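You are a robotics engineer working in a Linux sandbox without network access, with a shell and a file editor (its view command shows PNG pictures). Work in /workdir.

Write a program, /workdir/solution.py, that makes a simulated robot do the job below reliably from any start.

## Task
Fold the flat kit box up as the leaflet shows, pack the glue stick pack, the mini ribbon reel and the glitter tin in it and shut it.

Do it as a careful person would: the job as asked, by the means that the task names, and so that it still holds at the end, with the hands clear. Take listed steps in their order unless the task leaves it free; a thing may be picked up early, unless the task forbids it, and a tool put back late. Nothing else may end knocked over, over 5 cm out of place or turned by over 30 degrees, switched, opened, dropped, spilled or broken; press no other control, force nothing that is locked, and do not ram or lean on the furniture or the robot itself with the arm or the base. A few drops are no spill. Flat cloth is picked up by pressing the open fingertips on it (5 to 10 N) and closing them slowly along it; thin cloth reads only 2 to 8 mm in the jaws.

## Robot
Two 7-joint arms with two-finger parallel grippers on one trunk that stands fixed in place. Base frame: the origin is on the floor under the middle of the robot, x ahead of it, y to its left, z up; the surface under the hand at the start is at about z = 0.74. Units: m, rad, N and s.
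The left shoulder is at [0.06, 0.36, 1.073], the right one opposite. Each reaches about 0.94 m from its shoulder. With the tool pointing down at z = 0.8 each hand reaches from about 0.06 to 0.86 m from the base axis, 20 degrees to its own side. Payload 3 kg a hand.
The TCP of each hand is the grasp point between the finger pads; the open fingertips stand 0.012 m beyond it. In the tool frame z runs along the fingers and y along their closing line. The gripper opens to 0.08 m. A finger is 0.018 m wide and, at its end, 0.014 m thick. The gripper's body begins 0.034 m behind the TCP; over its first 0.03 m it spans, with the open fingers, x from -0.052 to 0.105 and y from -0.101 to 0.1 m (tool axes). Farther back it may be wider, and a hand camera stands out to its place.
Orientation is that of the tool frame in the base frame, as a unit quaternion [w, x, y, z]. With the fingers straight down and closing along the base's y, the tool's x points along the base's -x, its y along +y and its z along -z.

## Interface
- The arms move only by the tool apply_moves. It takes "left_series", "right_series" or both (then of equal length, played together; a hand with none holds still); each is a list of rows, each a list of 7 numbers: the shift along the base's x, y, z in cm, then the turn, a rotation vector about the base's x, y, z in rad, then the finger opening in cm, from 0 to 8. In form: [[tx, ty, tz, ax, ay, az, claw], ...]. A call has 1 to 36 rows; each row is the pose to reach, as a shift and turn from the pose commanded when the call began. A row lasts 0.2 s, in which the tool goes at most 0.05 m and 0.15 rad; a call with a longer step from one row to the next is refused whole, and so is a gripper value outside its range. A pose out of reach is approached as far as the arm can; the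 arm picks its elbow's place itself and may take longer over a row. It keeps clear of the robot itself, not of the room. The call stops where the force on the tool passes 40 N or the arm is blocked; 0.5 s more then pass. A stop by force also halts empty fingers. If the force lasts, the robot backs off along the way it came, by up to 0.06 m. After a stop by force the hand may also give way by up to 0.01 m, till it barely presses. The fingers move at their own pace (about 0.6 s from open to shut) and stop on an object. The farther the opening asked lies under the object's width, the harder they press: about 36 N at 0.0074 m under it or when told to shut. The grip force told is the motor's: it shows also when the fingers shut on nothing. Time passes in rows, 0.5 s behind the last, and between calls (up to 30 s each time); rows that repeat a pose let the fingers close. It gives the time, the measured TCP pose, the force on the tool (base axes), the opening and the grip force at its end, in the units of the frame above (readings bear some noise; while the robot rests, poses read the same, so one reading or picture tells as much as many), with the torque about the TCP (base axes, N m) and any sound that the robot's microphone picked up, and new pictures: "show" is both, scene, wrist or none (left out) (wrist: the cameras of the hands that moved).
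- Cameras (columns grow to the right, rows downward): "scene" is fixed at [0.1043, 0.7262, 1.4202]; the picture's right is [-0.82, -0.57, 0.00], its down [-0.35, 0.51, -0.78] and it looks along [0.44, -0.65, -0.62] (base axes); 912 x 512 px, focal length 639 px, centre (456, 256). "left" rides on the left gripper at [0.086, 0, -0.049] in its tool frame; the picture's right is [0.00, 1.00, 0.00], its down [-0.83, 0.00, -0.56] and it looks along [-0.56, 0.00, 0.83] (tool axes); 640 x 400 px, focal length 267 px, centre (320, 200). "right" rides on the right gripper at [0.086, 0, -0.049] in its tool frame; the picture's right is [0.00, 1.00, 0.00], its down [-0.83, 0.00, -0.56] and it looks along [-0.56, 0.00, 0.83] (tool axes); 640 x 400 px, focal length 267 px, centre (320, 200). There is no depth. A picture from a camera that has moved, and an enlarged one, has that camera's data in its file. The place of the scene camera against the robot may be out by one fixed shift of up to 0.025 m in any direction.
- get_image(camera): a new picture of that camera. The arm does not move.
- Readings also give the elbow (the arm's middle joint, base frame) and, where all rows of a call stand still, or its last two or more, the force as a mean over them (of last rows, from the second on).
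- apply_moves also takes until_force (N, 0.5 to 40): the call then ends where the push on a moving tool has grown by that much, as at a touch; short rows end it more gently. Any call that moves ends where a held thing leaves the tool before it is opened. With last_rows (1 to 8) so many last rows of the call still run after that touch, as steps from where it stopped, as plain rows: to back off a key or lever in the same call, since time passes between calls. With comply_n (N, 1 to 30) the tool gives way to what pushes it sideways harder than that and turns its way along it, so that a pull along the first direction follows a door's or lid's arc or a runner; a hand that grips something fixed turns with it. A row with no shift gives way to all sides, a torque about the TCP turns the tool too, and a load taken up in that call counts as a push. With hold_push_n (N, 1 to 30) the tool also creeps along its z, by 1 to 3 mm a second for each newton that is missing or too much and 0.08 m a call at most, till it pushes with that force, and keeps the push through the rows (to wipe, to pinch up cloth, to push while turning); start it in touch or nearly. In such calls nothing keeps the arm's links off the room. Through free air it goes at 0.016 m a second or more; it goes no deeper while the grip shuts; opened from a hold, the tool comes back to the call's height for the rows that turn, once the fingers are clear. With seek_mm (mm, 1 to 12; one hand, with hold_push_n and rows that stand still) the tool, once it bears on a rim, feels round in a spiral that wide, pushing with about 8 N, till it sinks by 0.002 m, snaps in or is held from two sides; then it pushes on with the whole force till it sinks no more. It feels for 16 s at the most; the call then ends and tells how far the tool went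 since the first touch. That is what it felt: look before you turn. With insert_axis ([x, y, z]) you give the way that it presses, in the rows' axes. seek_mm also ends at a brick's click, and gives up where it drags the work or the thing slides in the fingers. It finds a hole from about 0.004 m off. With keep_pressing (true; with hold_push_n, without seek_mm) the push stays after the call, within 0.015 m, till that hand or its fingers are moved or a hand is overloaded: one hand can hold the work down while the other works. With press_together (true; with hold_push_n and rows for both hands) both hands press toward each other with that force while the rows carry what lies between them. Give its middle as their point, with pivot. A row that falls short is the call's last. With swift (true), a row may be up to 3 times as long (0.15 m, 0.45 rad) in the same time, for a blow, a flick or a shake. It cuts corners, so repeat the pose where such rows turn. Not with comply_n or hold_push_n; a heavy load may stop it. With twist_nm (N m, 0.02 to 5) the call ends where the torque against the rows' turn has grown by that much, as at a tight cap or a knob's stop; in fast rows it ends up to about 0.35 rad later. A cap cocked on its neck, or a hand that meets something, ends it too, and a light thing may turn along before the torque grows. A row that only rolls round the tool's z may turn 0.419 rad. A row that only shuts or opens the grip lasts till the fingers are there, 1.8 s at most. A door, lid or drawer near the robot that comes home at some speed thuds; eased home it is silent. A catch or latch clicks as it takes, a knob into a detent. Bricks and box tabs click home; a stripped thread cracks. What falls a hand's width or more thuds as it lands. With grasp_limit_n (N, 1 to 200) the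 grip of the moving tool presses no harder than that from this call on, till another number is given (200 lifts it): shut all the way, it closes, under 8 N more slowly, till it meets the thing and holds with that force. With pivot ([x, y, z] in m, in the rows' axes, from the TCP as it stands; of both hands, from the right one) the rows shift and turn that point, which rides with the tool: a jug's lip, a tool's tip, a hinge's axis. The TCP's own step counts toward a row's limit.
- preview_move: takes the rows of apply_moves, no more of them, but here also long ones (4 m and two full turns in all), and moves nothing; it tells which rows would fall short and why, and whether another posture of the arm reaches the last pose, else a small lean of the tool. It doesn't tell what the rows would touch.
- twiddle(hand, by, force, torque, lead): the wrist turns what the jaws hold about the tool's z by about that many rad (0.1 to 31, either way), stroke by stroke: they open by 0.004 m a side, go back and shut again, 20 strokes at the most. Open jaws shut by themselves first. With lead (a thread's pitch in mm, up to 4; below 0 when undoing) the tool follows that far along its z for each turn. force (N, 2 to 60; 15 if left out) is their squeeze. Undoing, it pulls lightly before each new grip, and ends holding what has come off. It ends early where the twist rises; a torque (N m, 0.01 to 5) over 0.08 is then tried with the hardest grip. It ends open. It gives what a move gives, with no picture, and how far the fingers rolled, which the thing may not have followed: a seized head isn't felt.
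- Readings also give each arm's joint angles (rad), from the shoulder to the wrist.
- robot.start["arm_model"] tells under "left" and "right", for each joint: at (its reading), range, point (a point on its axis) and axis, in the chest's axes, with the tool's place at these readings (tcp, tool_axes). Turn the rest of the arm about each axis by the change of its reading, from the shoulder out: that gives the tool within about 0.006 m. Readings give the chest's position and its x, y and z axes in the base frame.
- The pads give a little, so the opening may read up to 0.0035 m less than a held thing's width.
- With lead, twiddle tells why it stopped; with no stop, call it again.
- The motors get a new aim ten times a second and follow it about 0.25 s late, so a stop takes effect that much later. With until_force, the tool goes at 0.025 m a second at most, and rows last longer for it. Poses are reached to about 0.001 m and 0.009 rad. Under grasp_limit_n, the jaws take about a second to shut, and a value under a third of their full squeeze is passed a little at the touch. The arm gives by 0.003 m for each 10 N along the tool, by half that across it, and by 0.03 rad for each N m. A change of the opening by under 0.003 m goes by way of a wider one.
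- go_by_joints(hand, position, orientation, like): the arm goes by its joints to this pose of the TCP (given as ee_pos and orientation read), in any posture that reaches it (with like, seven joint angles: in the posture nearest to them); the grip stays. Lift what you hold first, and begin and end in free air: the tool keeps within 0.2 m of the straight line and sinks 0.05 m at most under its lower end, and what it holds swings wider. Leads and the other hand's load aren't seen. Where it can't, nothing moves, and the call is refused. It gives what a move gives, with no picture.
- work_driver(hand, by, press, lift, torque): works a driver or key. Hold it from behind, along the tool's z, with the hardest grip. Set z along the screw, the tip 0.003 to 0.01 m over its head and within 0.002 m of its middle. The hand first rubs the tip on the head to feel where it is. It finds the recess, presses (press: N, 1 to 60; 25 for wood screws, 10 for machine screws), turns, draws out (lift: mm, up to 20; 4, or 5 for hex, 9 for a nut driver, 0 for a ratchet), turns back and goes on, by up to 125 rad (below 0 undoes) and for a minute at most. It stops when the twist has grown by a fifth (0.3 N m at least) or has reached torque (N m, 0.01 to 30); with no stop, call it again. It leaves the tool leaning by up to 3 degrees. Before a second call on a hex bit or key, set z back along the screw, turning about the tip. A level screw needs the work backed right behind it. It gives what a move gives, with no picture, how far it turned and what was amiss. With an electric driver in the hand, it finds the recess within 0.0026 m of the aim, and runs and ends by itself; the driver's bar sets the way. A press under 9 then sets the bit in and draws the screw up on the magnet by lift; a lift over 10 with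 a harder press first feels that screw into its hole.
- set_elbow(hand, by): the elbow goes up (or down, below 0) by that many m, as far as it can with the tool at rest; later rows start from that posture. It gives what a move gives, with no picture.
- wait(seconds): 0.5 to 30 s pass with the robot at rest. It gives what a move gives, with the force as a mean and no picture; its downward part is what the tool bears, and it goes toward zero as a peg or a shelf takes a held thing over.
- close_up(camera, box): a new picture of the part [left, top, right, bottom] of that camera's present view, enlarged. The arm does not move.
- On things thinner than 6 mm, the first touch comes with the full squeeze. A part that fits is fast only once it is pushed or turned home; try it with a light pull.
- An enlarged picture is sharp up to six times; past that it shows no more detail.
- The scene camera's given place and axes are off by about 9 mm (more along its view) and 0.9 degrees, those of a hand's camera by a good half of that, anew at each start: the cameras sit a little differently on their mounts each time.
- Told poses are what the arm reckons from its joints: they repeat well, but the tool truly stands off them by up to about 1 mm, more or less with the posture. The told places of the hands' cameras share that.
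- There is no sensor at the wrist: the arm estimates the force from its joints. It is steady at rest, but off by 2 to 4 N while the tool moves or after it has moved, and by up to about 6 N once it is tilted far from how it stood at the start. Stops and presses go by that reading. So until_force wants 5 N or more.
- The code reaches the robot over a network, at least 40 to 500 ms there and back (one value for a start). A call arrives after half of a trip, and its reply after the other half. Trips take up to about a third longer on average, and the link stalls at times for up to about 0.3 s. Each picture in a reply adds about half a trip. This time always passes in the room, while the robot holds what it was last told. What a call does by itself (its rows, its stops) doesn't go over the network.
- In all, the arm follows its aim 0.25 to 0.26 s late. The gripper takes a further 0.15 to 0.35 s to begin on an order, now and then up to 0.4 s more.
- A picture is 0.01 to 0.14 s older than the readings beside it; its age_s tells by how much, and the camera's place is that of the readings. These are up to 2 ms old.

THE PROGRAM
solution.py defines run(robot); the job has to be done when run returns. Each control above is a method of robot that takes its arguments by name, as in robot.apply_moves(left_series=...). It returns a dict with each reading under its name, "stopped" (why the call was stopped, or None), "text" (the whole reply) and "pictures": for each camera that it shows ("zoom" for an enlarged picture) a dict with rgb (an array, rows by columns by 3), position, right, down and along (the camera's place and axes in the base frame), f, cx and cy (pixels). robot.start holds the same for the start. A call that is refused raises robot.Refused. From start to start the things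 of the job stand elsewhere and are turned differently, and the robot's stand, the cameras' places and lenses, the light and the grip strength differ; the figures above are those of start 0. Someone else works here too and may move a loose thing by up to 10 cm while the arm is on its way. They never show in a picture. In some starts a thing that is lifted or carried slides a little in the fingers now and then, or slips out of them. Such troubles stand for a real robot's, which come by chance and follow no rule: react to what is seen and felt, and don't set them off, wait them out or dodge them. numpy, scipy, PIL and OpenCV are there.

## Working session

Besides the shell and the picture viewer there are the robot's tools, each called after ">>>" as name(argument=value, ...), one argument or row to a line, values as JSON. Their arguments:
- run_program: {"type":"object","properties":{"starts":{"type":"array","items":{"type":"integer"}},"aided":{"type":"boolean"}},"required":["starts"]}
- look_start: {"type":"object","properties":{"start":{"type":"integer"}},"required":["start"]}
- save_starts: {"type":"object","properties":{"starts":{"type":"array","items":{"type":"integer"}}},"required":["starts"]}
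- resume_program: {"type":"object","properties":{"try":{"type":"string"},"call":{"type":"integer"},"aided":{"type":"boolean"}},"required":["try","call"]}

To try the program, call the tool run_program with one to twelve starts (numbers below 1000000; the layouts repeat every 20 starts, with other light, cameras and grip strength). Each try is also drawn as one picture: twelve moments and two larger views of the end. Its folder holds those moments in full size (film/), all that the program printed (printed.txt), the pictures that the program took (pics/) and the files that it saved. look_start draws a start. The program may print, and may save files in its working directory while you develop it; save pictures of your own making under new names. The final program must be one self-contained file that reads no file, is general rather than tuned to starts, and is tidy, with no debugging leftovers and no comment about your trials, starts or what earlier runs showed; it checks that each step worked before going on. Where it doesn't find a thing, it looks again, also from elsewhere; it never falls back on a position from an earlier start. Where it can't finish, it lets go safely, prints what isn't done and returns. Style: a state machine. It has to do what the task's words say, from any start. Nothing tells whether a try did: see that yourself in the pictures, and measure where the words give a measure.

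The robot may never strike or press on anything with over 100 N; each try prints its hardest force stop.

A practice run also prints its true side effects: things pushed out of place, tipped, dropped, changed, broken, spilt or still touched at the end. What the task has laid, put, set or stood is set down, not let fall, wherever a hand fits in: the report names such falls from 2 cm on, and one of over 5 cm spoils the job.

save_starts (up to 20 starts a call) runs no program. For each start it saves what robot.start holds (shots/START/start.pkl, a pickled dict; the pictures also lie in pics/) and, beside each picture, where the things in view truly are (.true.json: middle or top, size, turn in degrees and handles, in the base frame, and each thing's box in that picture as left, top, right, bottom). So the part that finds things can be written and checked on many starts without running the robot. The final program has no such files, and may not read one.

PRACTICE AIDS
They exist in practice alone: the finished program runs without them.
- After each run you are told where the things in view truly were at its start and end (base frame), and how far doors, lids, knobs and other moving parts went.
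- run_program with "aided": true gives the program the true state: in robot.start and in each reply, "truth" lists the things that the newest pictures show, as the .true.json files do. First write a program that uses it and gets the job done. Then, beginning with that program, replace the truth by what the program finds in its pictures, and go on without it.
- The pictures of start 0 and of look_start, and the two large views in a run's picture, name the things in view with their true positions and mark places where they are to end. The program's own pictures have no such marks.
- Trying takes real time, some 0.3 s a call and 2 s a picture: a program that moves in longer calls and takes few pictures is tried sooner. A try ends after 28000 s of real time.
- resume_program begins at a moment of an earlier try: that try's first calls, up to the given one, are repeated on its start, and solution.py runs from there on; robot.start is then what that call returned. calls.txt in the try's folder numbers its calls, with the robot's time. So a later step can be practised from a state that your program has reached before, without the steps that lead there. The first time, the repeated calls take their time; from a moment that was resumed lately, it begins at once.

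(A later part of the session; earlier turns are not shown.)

>>> run_program(
  starts=[8,3,14,1,4,9],
  aided=true,
)

```text
start 8: the program ran to its end; ended at 138 s after 71 calls; force stops 1, the hardest at 40 N; side effects: kit box is still touched; kit box left side is still touched; picture: runs/084_start8/film.png
truly, at the start (base frame, m): flat kit box middle [0.389, 0.14, 0.741], turned -34.0 degrees; glue stick pack middle [0.549, -0.263, 0.752], turned 130.0 degrees; flat kit box inside top [0.39, 0.141, 0.743], turned -34.0 degrees; mini ribbon reel middle [0.439, -0.368, 0.753], turned 141.0 degrees; glitter tin middle [0.474, -0.287, 0.753], turned 116.0 degrees; flat kit box right front ear middle [0.42, -0.009, 0.741], turned to -0.0 degrees (shut 90.0, open 0.0); flat kit box front wall middle [0.331, 0.054, 0.741], turned to -0.0 degrees (shut 90.0, open 0.0); flat kit box right side middle [0.48, 0.079, 0.741], turned to 0.0 degrees (shut 90.0, open 0.0); flat kit box wall top middle [0.316, 0.032, 0.741], turned to -0.0 degrees (shut 90.0, open 0.0); flat kit box inner wall middle [0.302, 0.011, 0.741], turned to -0.0 degrees (shut 90.0, open 0.0); order tray middle [0.488, -0.307, 0.746], turned 126.0 degrees; flat kit box right back ear middle [0.538, 0.165, 0.741], turned to 0.0 degrees (shut 90.0, open 0.0); flat kit box back wall middle [0.448, 0.226, 0.741], turned to -0.0 degrees (shut 90.0, open 0.0); flat kit box left front ear middle [0.239, 0.113, 0.741], turned to -0.0 degrees (shut 90.0, open 0.0); flat kit box left side middle [0.299, 0.201, 0.741], turned to 0.0 degrees (shut 90.0, open 0.0); flat kit box left back ear middle [0.357, 0.287, 0.741], turned to 0.0 degrees (shut 90.0, open 0.0)
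truly, at the end (base frame, m): flat kit box middle [0.447, 0.295, 0.741], turned 1.0 degrees; glue stick pack middle [0.549, -0.263, 0.752], turned 130.0 degrees; flat kit box inside top [0.447, 0.296, 0.743], turned 1.0 degrees; flat kit box right side middle [0.556, 0.296, 0.743], turned to 4.4 degrees (shut 90.0, open 0.0); flat kit box left front ear middle [0.355, 0.186, 0.763], turned to -6.0 degrees (shut 90.0, open 0.0); flat kit box left side middle [0.356, 0.293, 0.764], turned to 79.8 degrees (shut 90.0, open 0.0); flat kit box front wall middle [0.449, 0.19, 0.742], turned to 0.1 degrees (shut 90.0, open 0.0); flat kit box right back ear middle [0.554, 0.4, 0.743], turned to 0.1 degrees (shut 90.0, open 0.0); flat kit box wall top middle [0.449, 0.164, 0.742], turned to -0.0 degrees (shut 90.0, open 0.0); flat kit box inner wall middle [0.45, 0.139, 0.742], turned to -0.0 degrees (shut 90.0, open 0.0); flat kit box right front ear middle [0.558, 0.19, 0.743], turned to 0.0 degrees (shut 90.0, open 0.0); flat kit box back wall middle [0.445, 0.399, 0.742], turned to 0.0 degrees (shut 90.0, open 0.0); flat kit box left back ear middle [0.352, 0.396, 0.763], turned to -6.0 degrees (shut 90.0, open 0.0); flat kit box right lid wing middle [0.543, 0.502, 0.742], turned to 0.0 degrees (shut 90.0, open 0.0); flat kit box lid middle [0.443, 0.498, 0.742], turned to -0.0 degrees (shut 90.0, open 0.0); flat kit box left lid wing middle [0.344, 0.499, 0.742], turned to 0.0 degrees (shut 90.0, open 0.0)
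truly, parts that move: flat kit box right front ear turns from 90 (shut) to 0 (open) degrees: -0 at the start, -0 to -0 on the way, 0 at the end; flat kit box front wall turns from 90 (shut) to 0 (open) degrees: -0 at the start, -0 to 0.1 on the way, 0.1 at the end; flat kit box right side turns from 90 (shut) to 0 (open) degrees: 0 at the start, 0 to 4.4 on the way, 4.4 at the end; flat kit box wall top turns from 90 (shut) to 0 (open) degrees: -0 at the start, -0 to -0 on the way, -0 at the end; flat kit box inner wall turns from 90 (shut) to 0 (open) degrees: -0 at the start, -0 to -0 on the way, -0 at the end; flat kit box right back ear turns from 90 (shut) to 0 (open) degrees: 0 at the start, 0 to 0.1 on the way, 0.1 at the end; flat kit box back wall turns from 90 (shut) to 0 (open) degrees: -0 at the start, -0 to 0.1 on the way, 0 at the end; flat kit box left front ear turns from 90 (shut) to 0 (open) degrees: -0 at the start, -17.3 to -0 on the way, -6 at the end

start 3: the program ran to its end; ended at 348 s after 182 calls; force stops 0; side effects: kit box front is still touched; kit box inner is still touched; kit box right back ear is still touched; kit box left back ear is still touched; picture: runs/084_start3/film.png
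truly, at the start (base frame, m): flat kit box middle [0.448, 0.187, 0.741], turned 24.0 degrees; glue stick pack middle [0.555, -0.166, 0.752], turned 68.0 degrees; flat kit box inside top [0.448, 0.188, 0.743], turned 24.0 degrees; mini ribbon reel middle [0.412, -0.117, 0.753], turned 79.0 degrees; glitter tin middle [0.499, -0.11, 0.753], turned 54.0 degrees; purple t-shirt middle [0.782, -0.155, 0.776], its own corners (two of the hem, then the upper outer ends) [[0.782, -0.075, 0.742], [0.793, -0.147, 0.742], [0.69, -0.202, 0.741], [0.865, -0.1, 0.741]], the middle of its top edge [0.769, -0.237, 0.745], 19% lying open; order tray middle [0.488, -0.133, 0.746], turned 64.0 degrees; flat kit box right side middle [0.548, 0.231, 0.741], turned to 0.0 degrees (shut 90.0, open 0.0); flat kit box right back ear middle [0.506, 0.326, 0.741], turned to 0.0 degrees (shut 90.0, open 0.0); flat kit box back wall middle [0.406, 0.282, 0.741], turned to -0.0 degrees (shut 90.0, open 0.0); box leaflet middle [0.786, 0.303, 0.873], turned -74.0 degrees; flat kit box right front ear middle [0.591, 0.133, 0.741], turned to -0.0 degrees (shut 90.0, open 0.0); flat kit box inner wall middle [0.511, 0.044, 0.741], turned to -0.0 degrees (shut 90.0, open 0.0); flat kit box front wall middle [0.491, 0.091, 0.741], turned to -0.0 degrees (shut 90.0, open 0.0); flat kit box right lid wing middle [0.456, 0.415, 0.741], turned to 0.0 degrees (shut 90.0, open 0.0); flat kit box wall top middle [0.501, 0.068, 0.741], turned to -0.0 degrees (shut 90.0, open 0.0)
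truly, at the end (base frame, m): flat kit box middle [0.446, 0.292, 0.741], turned 0.0 degrees; flat kit box inside top [0.446, 0.294, 0.743], turned 0.0 degrees; mini ribbon reel middle [0.412, -0.117, 0.753], turned 79.0 degrees; flat kit box inner wall middle [0.446, 0.221, 0.766], turned to 92.9 degrees (shut 90.0, open 0.0); flat kit box front wall middle [0.446, 0.21, 0.764], turned to 89.6 degrees (shut 90.0, open 0.0); flat kit box wall top middle [0.446, 0.214, 0.787], turned to 75.6 degrees (shut 90.0, open 0.0); flat kit box back wall middle [0.445, 0.396, 0.741], turned to 0.3 degrees (shut 90.0, open 0.0); flat kit box left front ear middle [0.389, 0.213, 0.763], turned to 89.6 degrees (shut 90.0, open 0.0); flat kit box right front ear middle [0.504, 0.214, 0.764], turned to 89.6 degrees (shut 90.0, open 0.0); flat kit box left back ear middle [0.385, 0.372, 0.763], turned to 86.6 degrees (shut 90.0, open 0.0); flat kit box right back ear middle [0.506, 0.37, 0.764], turned to 90.4 degrees (shut 90.0, open 0.0); flat kit box left side middle [0.36, 0.292, 0.764], turned to 91.7 degrees (shut 90.0, open 0.0); flat kit box right side middle [0.532, 0.293, 0.764], turned to 90.4 degrees (shut 90.0, open 0.0); flat kit box lid middle [0.445, 0.495, 0.742], turned to -0.3 degrees (shut 90.0, open 0.0); flat kit box left lid wing middle [0.346, 0.498, 0.742], turned to 0.2 degrees (shut 90.0, open 0.0); flat kit box right lid wing middle [0.544, 0.499, 0.742], turned to 0.0 degrees (shut 90.0, open 0.0)
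truly, parts that move: flat kit box right side turns from 90 (shut) to 0 (open) degrees: 0 at the start, 0 to 142.5 on the way, 90.4 at the end; flat kit box right back ear turns from 90 (shut) to 0 (open) degrees: 0 at the start, -16.2 to 166.1 on the way, 90.4 at the end; flat kit box back wall turns from 90 (shut) to 0 (open) degrees: -0 at the start, -0 to 0.9 on the way, 0.3 at the end; flat kit box right front ear turns from 90 (shut) to 0 (open) degrees: -0 at the start, -16.2 to 172 on the way, 89.6 at the end; flat kit box inner wall turns from 90 (shut) to 0 (open) degrees: -0 at the start, -0 to 92.9 on the way, 92.9 at the end; flat kit box front wall turns from 90 (shut) to 0 (open) degrees: -0 at the start, -0.2 to 90.7 on the way, 89.6 at the end; flat kit box right lid wing turns from 90 (shut) to 0 (open) degrees: 0 at the start, 0 to 0 on the way, 0 at the end; flat kit box wall top turns from 90 (shut) to 0 (open) degrees: -0 at the start, -0 to 81 on the way, 75.6 at the end

start 14: the program ran to its end; ended at 416 s after 220 calls; force stops 1, the hardest at 40 N; side effects: kit box right back ear is still touched; kit box left back ear is still touched; picture: runs/084_start14/film.png
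truly, at the start (base frame, m): flat kit box middle [0.627, 0.156, 0.741], turned 0.0 degrees; glue stick pack middle [0.674, -0.179, 0.752], turned 70.0 degrees; flat kit box inside top [0.627, 0.158, 0.743], turned 0.0 degrees; mini ribbon reel middle [0.529, -0.135, 0.753], turned 81.0 degrees; glitter tin middle [0.616, -0.125, 0.753], turned 56.0 degrees; flat kit box back wall middle [0.626, 0.26, 0.741], turned to -0.0 degrees (shut 90.0, open 0.0); flat kit box right back ear middle [0.735, 0.26, 0.741], turned to 0.0 degrees (shut 90.0, open 0.0); flat kit box right side middle [0.736, 0.157, 0.741], turned to 0.0 degrees (shut 90.0, open 0.0); flat kit box lid middle [0.625, 0.359, 0.741], turned to 0.0 degrees (shut 90.0, open 0.0); flat kit box left back ear middle [0.517, 0.259, 0.741], turned to 0.0 degrees (shut 90.0, open 0.0); flat kit box right lid wing middle [0.725, 0.363, 0.741], turned to 0.0 degrees (shut 90.0, open 0.0); flat kit box left side middle [0.517, 0.155, 0.741], turned to 0.0 degrees (shut 90.0, open 0.0); flat kit box front wall middle [0.627, 0.052, 0.741], turned to -0.0 degrees (shut 90.0, open 0.0); flat kit box right front ear middle [0.736, 0.05, 0.741], turned to -0.0 degrees (shut 90.0, open 0.0); order tray middle [0.605, -0.148, 0.746], turned 66.0 degrees; flat kit box left lid wing middle [0.526, 0.362, 0.741], turned to 0.0 degrees (shut 90.0, open 0.0)
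truly, at the end (base frame, m): flat kit box middle [0.502, 0.293, 0.742], turned 0.0 degrees; glue stick pack middle [0.674, -0.179, 0.752], turned 70.0 degrees; flat kit box inside top [0.502, 0.295, 0.744], turned 0.0 degrees; mini ribbon reel middle [0.529, -0.135, 0.753], turned 81.0 degrees; glitter tin middle [0.616, -0.125, 0.753], turned 56.0 degrees; flat kit box inner wall middle [0.502, 0.205, 0.794], turned to 66.7 degrees (shut 90.0, open 0.0); flat kit box back wall middle [0.502, 0.398, 0.741], turned to 0.8 degrees (shut 90.0, open 0.0); flat kit box wall top middle [0.502, 0.185, 0.782], turned to 39.7 degrees (shut 90.0, open 0.0); flat kit box right back ear middle [0.562, 0.371, 0.763], turned to 91.1 degrees (shut 90.0, open 0.0); flat kit box front wall middle [0.502, 0.198, 0.761], turned to 51.9 degrees (shut 90.0, open 0.0); flat kit box left back ear middle [0.442, 0.371, 0.763], turned to 92.4 degrees (shut 90.0, open 0.0); flat kit box left front ear middle [0.445, 0.215, 0.765], turned to 89.6 degrees (shut 90.0, open 0.0); flat kit box right front ear middle [0.559, 0.215, 0.765], turned to 89.6 degrees (shut 90.0, open 0.0); flat kit box right side middle [0.588, 0.293, 0.765], turned to 92.0 degrees (shut 90.0, open 0.0); flat kit box left side middle [0.416, 0.294, 0.765], turned to 92.0 degrees (shut 90.0, open 0.0); flat kit box lid middle [0.503, 0.497, 0.742], turned to -0.2 degrees (shut 90.0, open 0.0)
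truly, parts that move: flat kit box back wall turns from 90 (shut) to 0 (open) degrees: -0 at the start, -0 to 1.4 on the way, 0.8 at the end; flat kit box right back ear turns from 90 (shut) to 0 (open) degrees: 0 at the start, -13.6 to 165.9 on the way, 91.1 at the end; flat kit box right side turns from 90 (shut) to 0 (open) degrees: 0 at the start, 0 to 141.5 on the way, 92 at the end; flat kit box lid turns from 90 (shut) to 0 (open) degrees: 0 at the start, -0.4 to 0 on the way, -0.2 at the end; flat kit box left back ear turns from 90 (shut) to 0 (open) degrees: 0 at the start, -21.9 to 167 on the way, 92.4 at the end; flat kit box right lid wing turns from 90 (shut) to 0 (open) degrees: 0 at the start, 0 to 0.1 on the way, 0.1 at the end; flat kit box left side turns from 90 (shut) to 0 (open) degrees: 0 at the start, 0 to 144.9 on the way, 92 at the end; flat kit box front wall turns from 90 (shut) to 0 (open) degrees: -0 at the start, -0.1 to 90.7 on the way, 51.9 at the end

start 1: the program ran to its end; ended at 436 s after 224 calls; force stops 0; side effects: kit box right back ear is still touched; kit box left back ear is still touched; picture: runs/084_start1/film.png
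truly, at the start (base frame, m): flat kit box middle [0.463, 0.198, 0.741], turned -1.0 degrees; glue stick pack middle [0.617, -0.156, 0.752], turned 163.0 degrees; flat kit box inside top [0.463, 0.2, 0.743], turned -1.0 degrees; mini ribbon reel middle [0.581, -0.303, 0.753], turned 174.0 degrees; glitter tin middle [0.567, -0.217, 0.753], turned 149.0 degrees; box leaflet middle [0.797, 0.219, 0.873], turned -96.0 degrees; order tray middle [0.59, -0.226, 0.746], turned 159.0 degrees; flat kit box right side middle [0.572, 0.197, 0.741], turned to 0.0 degrees (shut 90.0, open 0.0); flat kit box right back ear middle [0.572, 0.301, 0.741], turned to 0.0 degrees (shut 90.0, open 0.0); flat kit box right front ear middle [0.57, 0.091, 0.741], turned to -0.0 degrees (shut 90.0, open 0.0); flat kit box back wall middle [0.464, 0.303, 0.741], turned to -0.0 degrees (shut 90.0, open 0.0); flat kit box front wall middle [0.461, 0.094, 0.741], turned to -0.0 degrees (shut 90.0, open 0.0); flat kit box right lid wing middle [0.564, 0.404, 0.741], turned to 0.0 degrees (shut 90.0, open 0.0); flat kit box wall top middle [0.461, 0.068, 0.741], turned to -0.0 degrees (shut 90.0, open 0.0); flat kit box inner wall middle [0.461, 0.043, 0.741], turned to -0.0 degrees (shut 90.0, open 0.0); purple t-shirt middle [0.832, -0.255, 0.776], its own corners (two of the hem, then the upper outer ends) [[0.832, -0.175, 0.742], [0.843, -0.248, 0.742], [0.74, -0.302, 0.741], [0.915, -0.2, 0.741]], the middle of its top edge [0.819, -0.337, 0.745], 19% lying open
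truly, at the end (base frame, m): flat kit box middle [0.444, 0.293, 0.741], turned -1.0 degrees; flat kit box inside top [0.444, 0.295, 0.743], turned -1.0 degrees; flat kit box inner wall middle [0.443, 0.205, 0.792], turned to 65.3 degrees (shut 90.0, open 0.0); flat kit box back wall middle [0.445, 0.397, 0.742], turned to 0.5 degrees (shut 90.0, open 0.0); flat kit box wall top middle [0.443, 0.184, 0.78], turned to 40.5 degrees (shut 90.0, open 0.0); flat kit box left back ear middle [0.384, 0.368, 0.763], turned to 99.2 degrees (shut 90.0, open 0.0); flat kit box right back ear middle [0.506, 0.366, 0.763], turned to 100.8 degrees (shut 90.0, open 0.0); flat kit box front wall middle [0.443, 0.198, 0.759], turned to 51.8 degrees (shut 90.0, open 0.0); flat kit box right front ear middle [0.501, 0.214, 0.763], turned to 89.6 degrees (shut 90.0, open 0.0); flat kit box left front ear middle [0.386, 0.215, 0.763], turned to 89.6 degrees (shut 90.0, open 0.0); flat kit box left side middle [0.359, 0.294, 0.764], turned to 92.0 degrees (shut 90.0, open 0.0); flat kit box right side middle [0.53, 0.292, 0.764], turned to 92.0 degrees (shut 90.0, open 0.0); flat kit box lid middle [0.446, 0.496, 0.742], turned to -0.5 degrees (shut 90.0, open 0.0); flat kit box left lid wing middle [0.347, 0.5, 0.742], turned to 0.1 degrees (shut 90.0, open 0.0); flat kit box right lid wing middle [0.545, 0.498, 0.742], turned to 0.0 degrees (shut 90.0, open 0.0); flat kit box lid flap middle [0.447, 0.591, 0.742], turned to 0.0 degrees (shut 90.0, open 0.0)
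truly, parts that move: flat kit box right side turns from 90 (shut) to 0 (open) degrees: 0 at the start, 0 to 142.9 on the way, 92 at the end; flat kit box right back ear turns from 90 (shut) to 0 (open) degrees: 0 at the start, -17.1 to 168.6 on the way, 100.8 at the end; flat kit box right front ear turns from 90 (shut) to 0 (open) degrees: -0 at the start, -17.1 to 162.5 on the way, 89.6 at the end; flat kit box back wall turns from 90 (shut) to 0 (open) degrees: -0 at the start, -0 to 0.6 on the way, 0.5 at the end; flat kit box front wall turns from 90 (shut) to 0 (open) degrees: -0 at the start, -0.2 to 90.7 on the way, 51.8 at the end; flat kit box right lid wing turns from 90 (shut) to 0 (open) degrees: 0 at the start, 0 to 0 on the way, 0 at the end; flat kit box wall top turns from 90 (shut) to 0 (open) degrees: -0 at the start, -0 to 71 on the way, 40.5 at the end; flat kit box inner wall turns from 90 (shut) to 0 (open) degrees: -0 at the start, -0 to 111.5 on the way, 65.3 at the end

start 4: the program ran to its end; ended at 430 s after 226 calls; force stops 1, the hardest at 40 N; side effects: kit box right back ear is still touched; kit box left back ear is still touched; picture: runs/084_start4/film.png
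truly, at the start (base frame, m): flat kit box middle [0.465, 0.021, 0.741], turned 2.0 degrees; glue stick pack middle [0.405, -0.395, 0.752], turned -7.0 degrees; flat kit box inside top [0.465, 0.023, 0.743], turned 2.0 degrees; mini ribbon reel middle [0.413, -0.244, 0.753], turned 4.0 degrees; glitter tin middle [0.443, -0.326, 0.753], turned -21.0 degrees; order tray middle [0.419, -0.321, 0.746], turned -11.0 degrees; flat kit box back wall middle [0.462, 0.125, 0.741], turned to -0.0 degrees (shut 90.0, open 0.0); flat kit box right back ear middle [0.571, 0.128, 0.741], turned to 0.0 degrees (shut 90.0, open 0.0); flat kit box right side middle [0.574, 0.025, 0.741], turned to 0.0 degrees (shut 90.0, open 0.0); purple t-shirt middle [0.782, -0.355, 0.776], its own corners (two of the hem, then the upper outer ends) [[0.783, -0.275, 0.742], [0.793, -0.347, 0.742], [0.69, -0.402, 0.741], [0.865, -0.3, 0.741]], the middle of its top edge [0.769, -0.437, 0.745], 19% lying open; flat kit box left back ear middle [0.353, 0.121, 0.741], turned to 0.0 degrees (shut 90.0, open 0.0); flat kit box left side middle [0.356, 0.017, 0.741], turned to 0.0 degrees (shut 90.0, open 0.0); box leaflet middle [0.721, -0.016, 0.873], turned -103.0 degrees; flat kit box lid middle [0.459, 0.224, 0.741], turned to 0.0 degrees (shut 90.0, open 0.0); flat kit box front wall middle [0.469, -0.083, 0.741], turned to -0.0 degrees (shut 90.0, open 0.0); flat kit box right lid wing middle [0.558, 0.23, 0.741], turned to 0.0 degrees (shut 90.0, open 0.0)
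truly, at the end (base frame, m): flat kit box middle [0.448, 0.29, 0.742], turned -1.0 degrees; glue stick pack middle [0.405, -0.395, 0.752], turned -7.0 degrees; flat kit box inside top [0.448, 0.292, 0.744], turned -1.0 degrees; mini ribbon reel middle [0.413, -0.244, 0.753], turned 4.0 degrees; glitter tin middle [0.443, -0.326, 0.753], turned -21.0 degrees; flat kit box inner wall middle [0.447, 0.202, 0.793], turned to 67.2 degrees (shut 90.0, open 0.0); flat kit box back wall middle [0.449, 0.395, 0.741], turned to 0.7 degrees (shut 90.0, open 0.0); flat kit box wall top middle [0.447, 0.181, 0.782], turned to 38.9 degrees (shut 90.0, open 0.0); flat kit box left back ear middle [0.389, 0.368, 0.763], turned to 92.8 degrees (shut 90.0, open 0.0); flat kit box right back ear middle [0.509, 0.368, 0.763], turned to 90.3 degrees (shut 90.0, open 0.0); flat kit box front wall middle [0.447, 0.195, 0.761], turned to 51.5 degrees (shut 90.0, open 0.0); flat kit box left front ear middle [0.39, 0.213, 0.764], turned to 89.6 degrees (shut 90.0, open 0.0); flat kit box right front ear middle [0.505, 0.212, 0.764], turned to 89.6 degrees (shut 90.0, open 0.0); flat kit box left side middle [0.363, 0.291, 0.765], turned to 92.0 degrees (shut 90.0, open 0.0); flat kit box right side middle [0.534, 0.29, 0.765], turned to 92.0 degrees (shut 90.0, open 0.0); flat kit box lid middle [0.45, 0.494, 0.742], turned to -0.2 degrees (shut 90.0, open 0.0)
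truly, parts that move: flat kit box back wall turns from 90 (shut) to 0 (open) degrees: -0 at the start, -0.2 to 1 on the way, 0.7 at the end; flat kit box right back ear turns from 90 (shut) to 0 (open) degrees: 0 at the start, -16.2 to 164.7 on the way, 90.3 at the end; flat kit box right side turns from 90 (shut) to 0 (open) degrees: 0 at the start, 0 to 142.6 on the way, 92 at the end; flat kit box left back ear turns from 90 (shut) to 0 (open) degrees: 0 at the start, -23 to 166.9 on the way, 92.8 at the end; flat kit box left side turns from 90 (shut) to 0 (open) degrees: 0 at the start, 0 to 145.4 on the way, 92 at the end; flat kit box lid turns from 90 (shut) to 0 (open) degrees: 0 at the start, -0.6 to 0 on the way, -0.2 at the end; flat kit box front wall turns from 90 (shut) to 0 (open) degrees: -0 at the start, -0.1 to 91.7 on the way, 51.5 at the end; flat kit box right lid wing turns from 90 (shut) to 0 (open) degrees: 0 at the start, 0 to 0 on the way, 0 at the end

start 9: the program ran to its end; ended at 452 s after 216 calls; force stops 0; side effects: kit box right back ear is still touched; kit box left back ear is still touched; picture: runs/084_start9/film.png
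truly, at the start (base frame, m): flat kit box middle [0.578, 0.288, 0.741], turned 3.0 degrees; glue stick pack middle [0.552, -0.142, 0.752], turned -19.0 degrees; flat kit box inside top [0.578, 0.289, 0.743], turned 3.0 degrees; mini ribbon reel middle [0.593, 0.004, 0.753], turned -8.0 degrees; glitter tin middle [0.605, -0.083, 0.753], turned -33.0 degrees; order tray middle [0.582, -0.073, 0.746], turned -23.0 degrees; flat kit box left side middle [0.469, 0.282, 0.741], turned to 0.0 degrees (shut 90.0, open 0.0); flat kit box front wall middle [0.583, 0.184, 0.741], turned to -0.0 degrees (shut 90.0, open 0.0); flat kit box left front ear middle [0.475, 0.176, 0.741], turned to -0.0 degrees (shut 90.0, open 0.0); flat kit box wall top middle [0.585, 0.158, 0.741], turned to -0.0 degrees (shut 90.0, open 0.0); flat kit box back wall middle [0.573, 0.392, 0.741], turned to -0.0 degrees (shut 90.0, open 0.0); flat kit box left back ear middle [0.464, 0.386, 0.741], turned to 0.0 degrees (shut 90.0, open 0.0); flat kit box inner wall middle [0.586, 0.132, 0.741], turned to -0.0 degrees (shut 90.0, open 0.0); flat kit box right side middle [0.687, 0.293, 0.741], turned to 0.0 degrees (shut 90.0, open 0.0); flat kit box right front ear middle [0.692, 0.187, 0.741], turned to -0.0 degrees (shut 90.0, open 0.0); purple t-shirt middle [0.882, -0.155, 0.776], its own corners (two of the hem, then the upper outer ends) [[0.882, -0.075, 0.742], [0.893, -0.148, 0.742], [0.79, -0.202, 0.741], [0.965, -0.1, 0.741]], the middle of its top edge [0.869, -0.237, 0.745], 19% lying open
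truly, at the end (base frame, m): flat kit box middle [0.502, 0.298, 0.741], turned 2.0 degrees; flat kit box inside top [0.502, 0.299, 0.743], turned 2.0 degrees; mini ribbon reel middle [0.593, 0.004, 0.753], turned -8.0 degrees; flat kit box inner wall middle [0.506, 0.209, 0.792], turned to 67.8 degrees (shut 90.0, open 0.0); flat kit box back wall middle [0.498, 0.402, 0.742], turned to 0.5 degrees (shut 90.0, open 0.0); flat kit box wall top middle [0.506, 0.188, 0.78], turned to 39.3 degrees (shut 90.0, open 0.0); flat kit box right back ear middle [0.56, 0.375, 0.763], turned to 97.7 degrees (shut 90.0, open 0.0); flat kit box left back ear middle [0.439, 0.371, 0.763], turned to 96.3 degrees (shut 90.0, open 0.0); flat kit box front wall middle [0.506, 0.202, 0.759], turned to 51.9 degrees (shut 90.0, open 0.0); flat kit box right front ear middle [0.562, 0.221, 0.763], turned to 89.6 degrees (shut 90.0, open 0.0); flat kit box left front ear middle [0.448, 0.217, 0.763], turned to 89.6 degrees (shut 90.0, open 0.0); flat kit box right side middle [0.588, 0.301, 0.764], turned to 92.0 degrees (shut 90.0, open 0.0); flat kit box left side middle [0.417, 0.294, 0.764], turned to 92.0 degrees (shut 90.0, open 0.0); flat kit box lid middle [0.495, 0.501, 0.742], turned to -0.5 degrees (shut 90.0, open 0.0); flat kit box right lid wing middle [0.594, 0.507, 0.742], turned to 0.0 degrees (shut 90.0, open 0.0); flat kit box left lid wing middle [0.395, 0.5, 0.742], turned to 0.0 degrees (shut 90.0, open 0.0)
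truly, parts that move: flat kit box left side turns from 90 (shut) to 0 (open) degrees: 0 at the start, 0 to 143.6 on the way, 92 at the end; flat kit box front wall turns from 90 (shut) to 0 (open) degrees: -0 at the start, -0.1 to 91.4 on the way, 51.9 at the end; flat kit box left front ear turns from 90 (shut) to 0 (open) degrees: -0 at the start, -18.8 to 165.6 on the way, 89.6 at the end; flat kit box wall top turns from 90 (shut) to 0 (open) degrees: -0 at the start, -0 to 69.6 on the way, 39.3 at the end; flat kit box back wall turns from 90 (shut) to 0 (open) degrees: -0 at the start, -0 to 0.8 on the way, 0.5 at the end; flat kit box left back ear turns from 90 (shut) to 0 (open) degrees: 0 at the start, -18.7 to 166 on the way, 96.3 at the end; flat kit box inner wall turns from 90 (shut) to 0 (open) degrees: -0 at the start, -0 to 115.6 on the way, 67.8 at the end; flat kit box right side turns from 90 (shut) to 0 (open) degrees: 0 at the start, 0 to 142.4 on the way, 92 at the end
```

```bash
cd /workdir && dev/L 6 | grep -v "^survey\|^blank\|^calibrate\|^front_ears\|^front_wall\|^$"
```

```text
=== /workdir/runs/084_start1/
near_side 14 t=20 | pry [0.1 1. -0.5] [-119.4 -35.4 28.7] | pry [-9.7 -2.4 0.6] [-121. -34.8 28.8] | loc 40 r drift [4.9 0.9] 0.7 t0 L=20
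far_side 47 t=85 | loc 50 l drift [-0.6 0.4] -0.2 t0 L=90 lf=-8 lb=-8 | loc 60 l drift [2.6 2.3] -0.2 t0 L=82 lf=-8 lb=-8 | pry [-0.7 -1.8 1. ] [103.7 24.6 27.6] | pry [10.6 0.8 3.3] [120.5 26.4 30.6] | loc 78 l drift [-3.9 3. ] 1.7 t0 L=84 R=21 lf=-8 lb=-8 | loc 86 l drift [-0.1 0.5] 0.7 t0 L=84 R=74 lf=-8 rf=-5 lb=-8 rb=-6
back_ears 88 t=165 | loc 90 l drift [4.1 -2.4] 0.8 t0 L=75 R=74 lf=-8 rf=-5 lb=-8 rb=-6 | loc 106 l drift [-0.9 -0.7] -0.0 t0 L=75 R=73 lf=-8 rf=-5 lb=-8 rb=-5 | loc 115 l drift [-0. 1.1] 0.5 t0 L=75 R=74 lf=-8 rf=-5 lb=-8 | loc 124 l drift [0.6 0.6] -0.3 t0 L=75 R=74 lf=-8 rf=-5
inner_wall 164 t=321 | loc 168 l drift [-0.1 1.4] 0.0 t0 F=43 T=4 I=22
lock_tabs 181 t=360 | palm [2.1 -74.1 6.5] [-7.8 -13.3 31.8] 9.9 | palm [-0.4 -75.1 6.6] [-9.5 -11.9 28.4] 10.4 | palm [-0.1 -76. 6.5] [-7.6 -11.8 27.6] 9.5 | palm [-0.1 -75.7 6.6] [-9.8 -12.4 29.5] 10.1 | palm [0.3 -75.7 6.7] [-8.9 -10.9 28.9] 9.9
FAILED 223 Failed('the tabs did not click into their slots') w 55.800000000000004 35.9
END L=92 R=92 lb=99 rb=101 F=52 T=40 I=65
=== /workdir/runs/084_start3/
near_side 14 t=19 | pry [1.5 1.1 1.6] [-125.2 -34.6 27.4] | pry [-8.3 -0.2 6.1] [-120.6 -34.6 27.9] | loc 40 r drift [3.5 -0.3] 0.6 t0 L=21
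far_side 47 t=81 | loc 50 l drift [-0.2 -0.1] 0.1 t0 L=90 lf=-9 lb=-9 | loc 60 l drift [3.3 2.6] 0.2 t0 L=79 lf=-9 lb=-9 | pry [1. -0.3 -1.5] [104.4 24.7 27.6] | pry [10.6 1.6 3.5] [121.9 27. 30.6] | loc 78 l drift [-3.8 2.9] 1.5 t0 L=81 R=19 lf=-9 lb=-9 | loc 86 l drift [-0.6 1.1] 0.9 t0 L=81 R=73 lf=-9 rf=-4 lb=-9 rb=-4
back_ears 88 t=160 | loc 90 l drift [2.3 -2.5] 0.6 t0 L=75 R=73 lf=-9 rf=-4 lb=-9 rb=-4 | loc 106 l drift [-0.1 -1.6] 0.1 t0 L=75 R=73 lf=-9 rf=-4 lb=-9 rb=-4 | loc 115 l drift [-0.4 1.1] 0.5 t0 L=75 R=74 lf=-9 rf=-4 lb=-9 | loc 124 l drift [0.3 0.9] -0.1 t0 L=75 R=74 lf=-9 rf=-4 lb=88
inner_wall 164 t=310 | loc 168 l drift [0.5 2.6] -0.0 t0 lf=88 lb=88 F=42 T=6 I=20
FAILED 181 Failed('the inner wall did not come down') w 53.8 15.4
END L=92 R=90 lb=87 F=90 T=76 I=92
=== /workdir/runs/084_start4/
near_side 14 t=24 | pry [-1. -0.1 -0.5] [-117.6 -35.3 28.1] | pry [-9.9 -1.6 0.8] [-122.9 -35.2 27.8] | loc 40 r drift [4.7 0.5] 0.7 t0 L=16
far_side 47 t=87 | loc 50 l drift [-0.5 0.1] -0.1 t0 L=90 lf=-10 lb=-10 | loc 60 l drift [3.1 3.4] 0.1 t0 L=82 lf=-10 lb=-10 | pry [1.5 0.2 -1.7] [110.9 25.7 28. ] | pry [11. 3.1 1.5] [121.7 27.5 30.4] | loc 78 l drift [-4.2 2.9] 1.8 t0 L=84 R=19 lf=-10 lb=-10 | loc 86 l drift [-0.3 0.5] 0.7 t0 L=84 R=74 lf=-9 rf=-5 lb=-10 rb=-5
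back_ears 88 t=169 | loc 90 l drift [2.8 -2.5] 0.5 t0 L=76 R=74 lf=-9 rf=-5 lb=-10 rb=-5 | loc 106 l drift [-0.5 -0.6] 0.3 t0 L=76 R=73 lf=-9 rf=-5 lb=-10 rb=-5 | loc 115 l drift [0.2 0.9] 0.2 t0 L=75 R=74 lf=-9 rf=-5 lb=-10 rb=88 | loc 124 l drift [0.7 0.1] -0.2 t0 L=76 R=74 lf=-9 rf=-5 rb=88
inner_wall 166 t=323 | loc 170 l drift [0.7 2.1] 0.0 t0 lf=88 rb=88 F=44 T=7 I=18
lock_tabs 183 t=363 | palm [0.7 -77.4 6.2] [-9.2 -8.3 29.1] 9.9 | palm [0.2 -77.3 6.3] [-9.5 -11.2 27.9] 10.6 | palm [0.7 -78.1 6.1] [-9.6 -12.6 29.9] 9.9 | palm [0.2 -78.1 6.2] [-8.3 -9.1 30. ] 10.1 | palm [0.2 -77.9 6.2] [-9.4 -14. 29.9] 9.9
FAILED 225 Failed('the tabs did not click into their slots') w 55.4 36.0
END L=92 R=92 F=52 T=39 I=67 B=1
=== /workdir/runs/084_start8/
near_side 14 t=23 | pry [-2.4 1.6 -0.7] [-114.9 -35. 27.5] | pry [-11.8 0.5 1. ] [-122.7 -35.3 29.1] | loc 40 r drift [4.6 0.8] 0.9 t0 L=19
far_side 47 t=93 | loc 50 l drift [-0.2 0.7] 0.1 t0 L=90 lf=-6 lb=-6 | loc 60 l drift [2.4 1.1] -0.2 t0 L=86 lf=-6 lb=-6 | pry [0.9 -0.9 -0.3] [113. 25.2 27.6] | stop 70 stopped in row 1 (left hand): the arm was blocked (arm near the other arm); the commanded 
FAILED 70 Failed('a move was cut short (stopped in row 1 (left hand): the arm was blocked (arm near the other arm))') w 80.0 43.2
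END L=80 R=4 lf=-6 lb=-6
=== /workdir/runs/084_start9/
near_side 14 t=24 | pry [1.5 0.7 -1. ] [-117.4 -35.6 27.1] | pry [-8.6 -3.8 2.2] [-117.1 -34.9 28.3] | loc 40 r drift [6. 1.7] 0.6 t0 L=23
far_side 47 t=93 | loc 50 l drift [0.7 0.7] 0.3 t0 L=90 lf=-7 lb=-7 | loc 60 l drift [2.6 2.1] -0.2 t0 L=84 lf=-7 lb=-7 | pry [-2.9 -0.7 -1. ] [109.2 25.9 28. ] | pry [7.9 2.7 3.9] [118.7 25.7 31.1] | loc 78 l drift [-4. 3.2] 1.7 t0 L=86 R=23 lf=-7 lb=-7 | loc 86 l drift [0.2 0.2] 0.2 t0 L=86 R=74 lf=-7 rf=-4 lb=-7 rb=-4
back_ears 88 t=184 | loc 90 l drift [1.2 -3. ] 0.4 t0 L=75 R=74 lf=-7 rf=-4 lb=-7 rb=-4 | loc 98 l drift [1.4 1.8] 0.1 t0 L=75 R=74 lf=-7 rf=-4 lb=-7 rb=-4 | loc 107 l drift [0.1 0.9] 0.2 t0 L=75 R=74 lf=-7 rf=-4 lb=-7 | loc 116 l drift [0.3 0.1] -0.2 t0 L=75 R=74 lf=-7 rf=-4
inner_wall 156 t=332 | loc 160 l drift [0.3 2. ] 0.3 t0 F=43 T=6 I=22
lock_tabs 173 t=377 | palm [3.1 -75.5 5.2] [-11.5 -12.8 29.2] 10.1 | palm [0.5 -76.1 5.2] [-10.7 -13. 29. ] 10.9 | palm [0.5 -76.7 5.4] [-9.8 -13.7 26.6] 9.9 | palm [0.7 -76.2 5.4] [-11.1 -12.9 29. ] 10.4 | palm [-0.6 -77.3 6.1] [-10.5 -13.4 28.9] 8.8
FAILED 215 Failed('the tabs did not click into their slots') w 56.4 35.9
END L=92 R=92 lb=96 rb=98 F=52 T=39 I=68
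=== /workdir/runs/084_start14/
near_side 14 t=20 | pry [-10.8 -2.4 2.4] [-124. -34.6 27.5] | loc 33 r drift [6.9 1. ] 0.9 t0 L=10
far_side 40 t=70 | loc 43 l drift [0.1 -0.4] -0.0 t0 L=90 lf=-8 lb=-8 | loc 53 l drift [0.3 2.4] 0.2 t0 L=89 lf=-8 lb=-8 | pry [-0.5 0.8 0.3] [108.8 24.5 28. ] | pry [9.7 3.5 4. ] [118.3 26.2 31.6] | loc 71 l drift [-2.7 2.3] 1.0 t0 L=89 R=23 lf=-8 lb=-8 | loc 79 l drift [0. 0.7] 0.5 t0 L=89 R=73 lf=-8 rf=-2 lb=-8 rb=-2
back_ears 81 t=154 | loc 83 l drift [4.3 -2.8] 1.0 t0 L=75 R=73 lf=-8 rf=-2 lb=-8 rb=-2 | loc 99 l drift [0.4 0.6] 0.3 t0 L=75 R=73 lf=-8 rf=-2 lb=-8 rb=-2 | loc 108 l drift [0.1 0.9] 0.2 t0 L=75 R=73 lf=-8 rf=-2 lb=-8 | loc 117 l drift [0.3 0.1] -0.1 t0 L=75 R=73 lf=-8 rf=-2
inner_wall 159 t=306 | loc 163 l drift [1.3 2.3] -0.1 t0 lf=88 F=42 T=6 I=19
lock_tabs 176 t=348 | palm [2.6 -76.9 6. ] [-3.5 -10.2 27.6] 10.3 | palm [1.3 -77.2 6.1] [-9.3 -13.5 29.1] 10.8 | palm [1.1 -77.7 6. ] [-10.3 -15.1 30.6] 10.1 | palm [0.1 -77.8 6.1] [-9.1 -12.2 30. ] 10.3 | stop 208 stopped in row 3 (right hand): the held thing left the tool; the commanded pose is now the | palm [1.3 -77.7 6. ] [-7.4 -12.7 25. ] 10.6
FAILED 219 Failed('the tabs did not click into their slots') w 54.0 36.0
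END L=92 R=92 F=52 T=40 I=67 B=1
```

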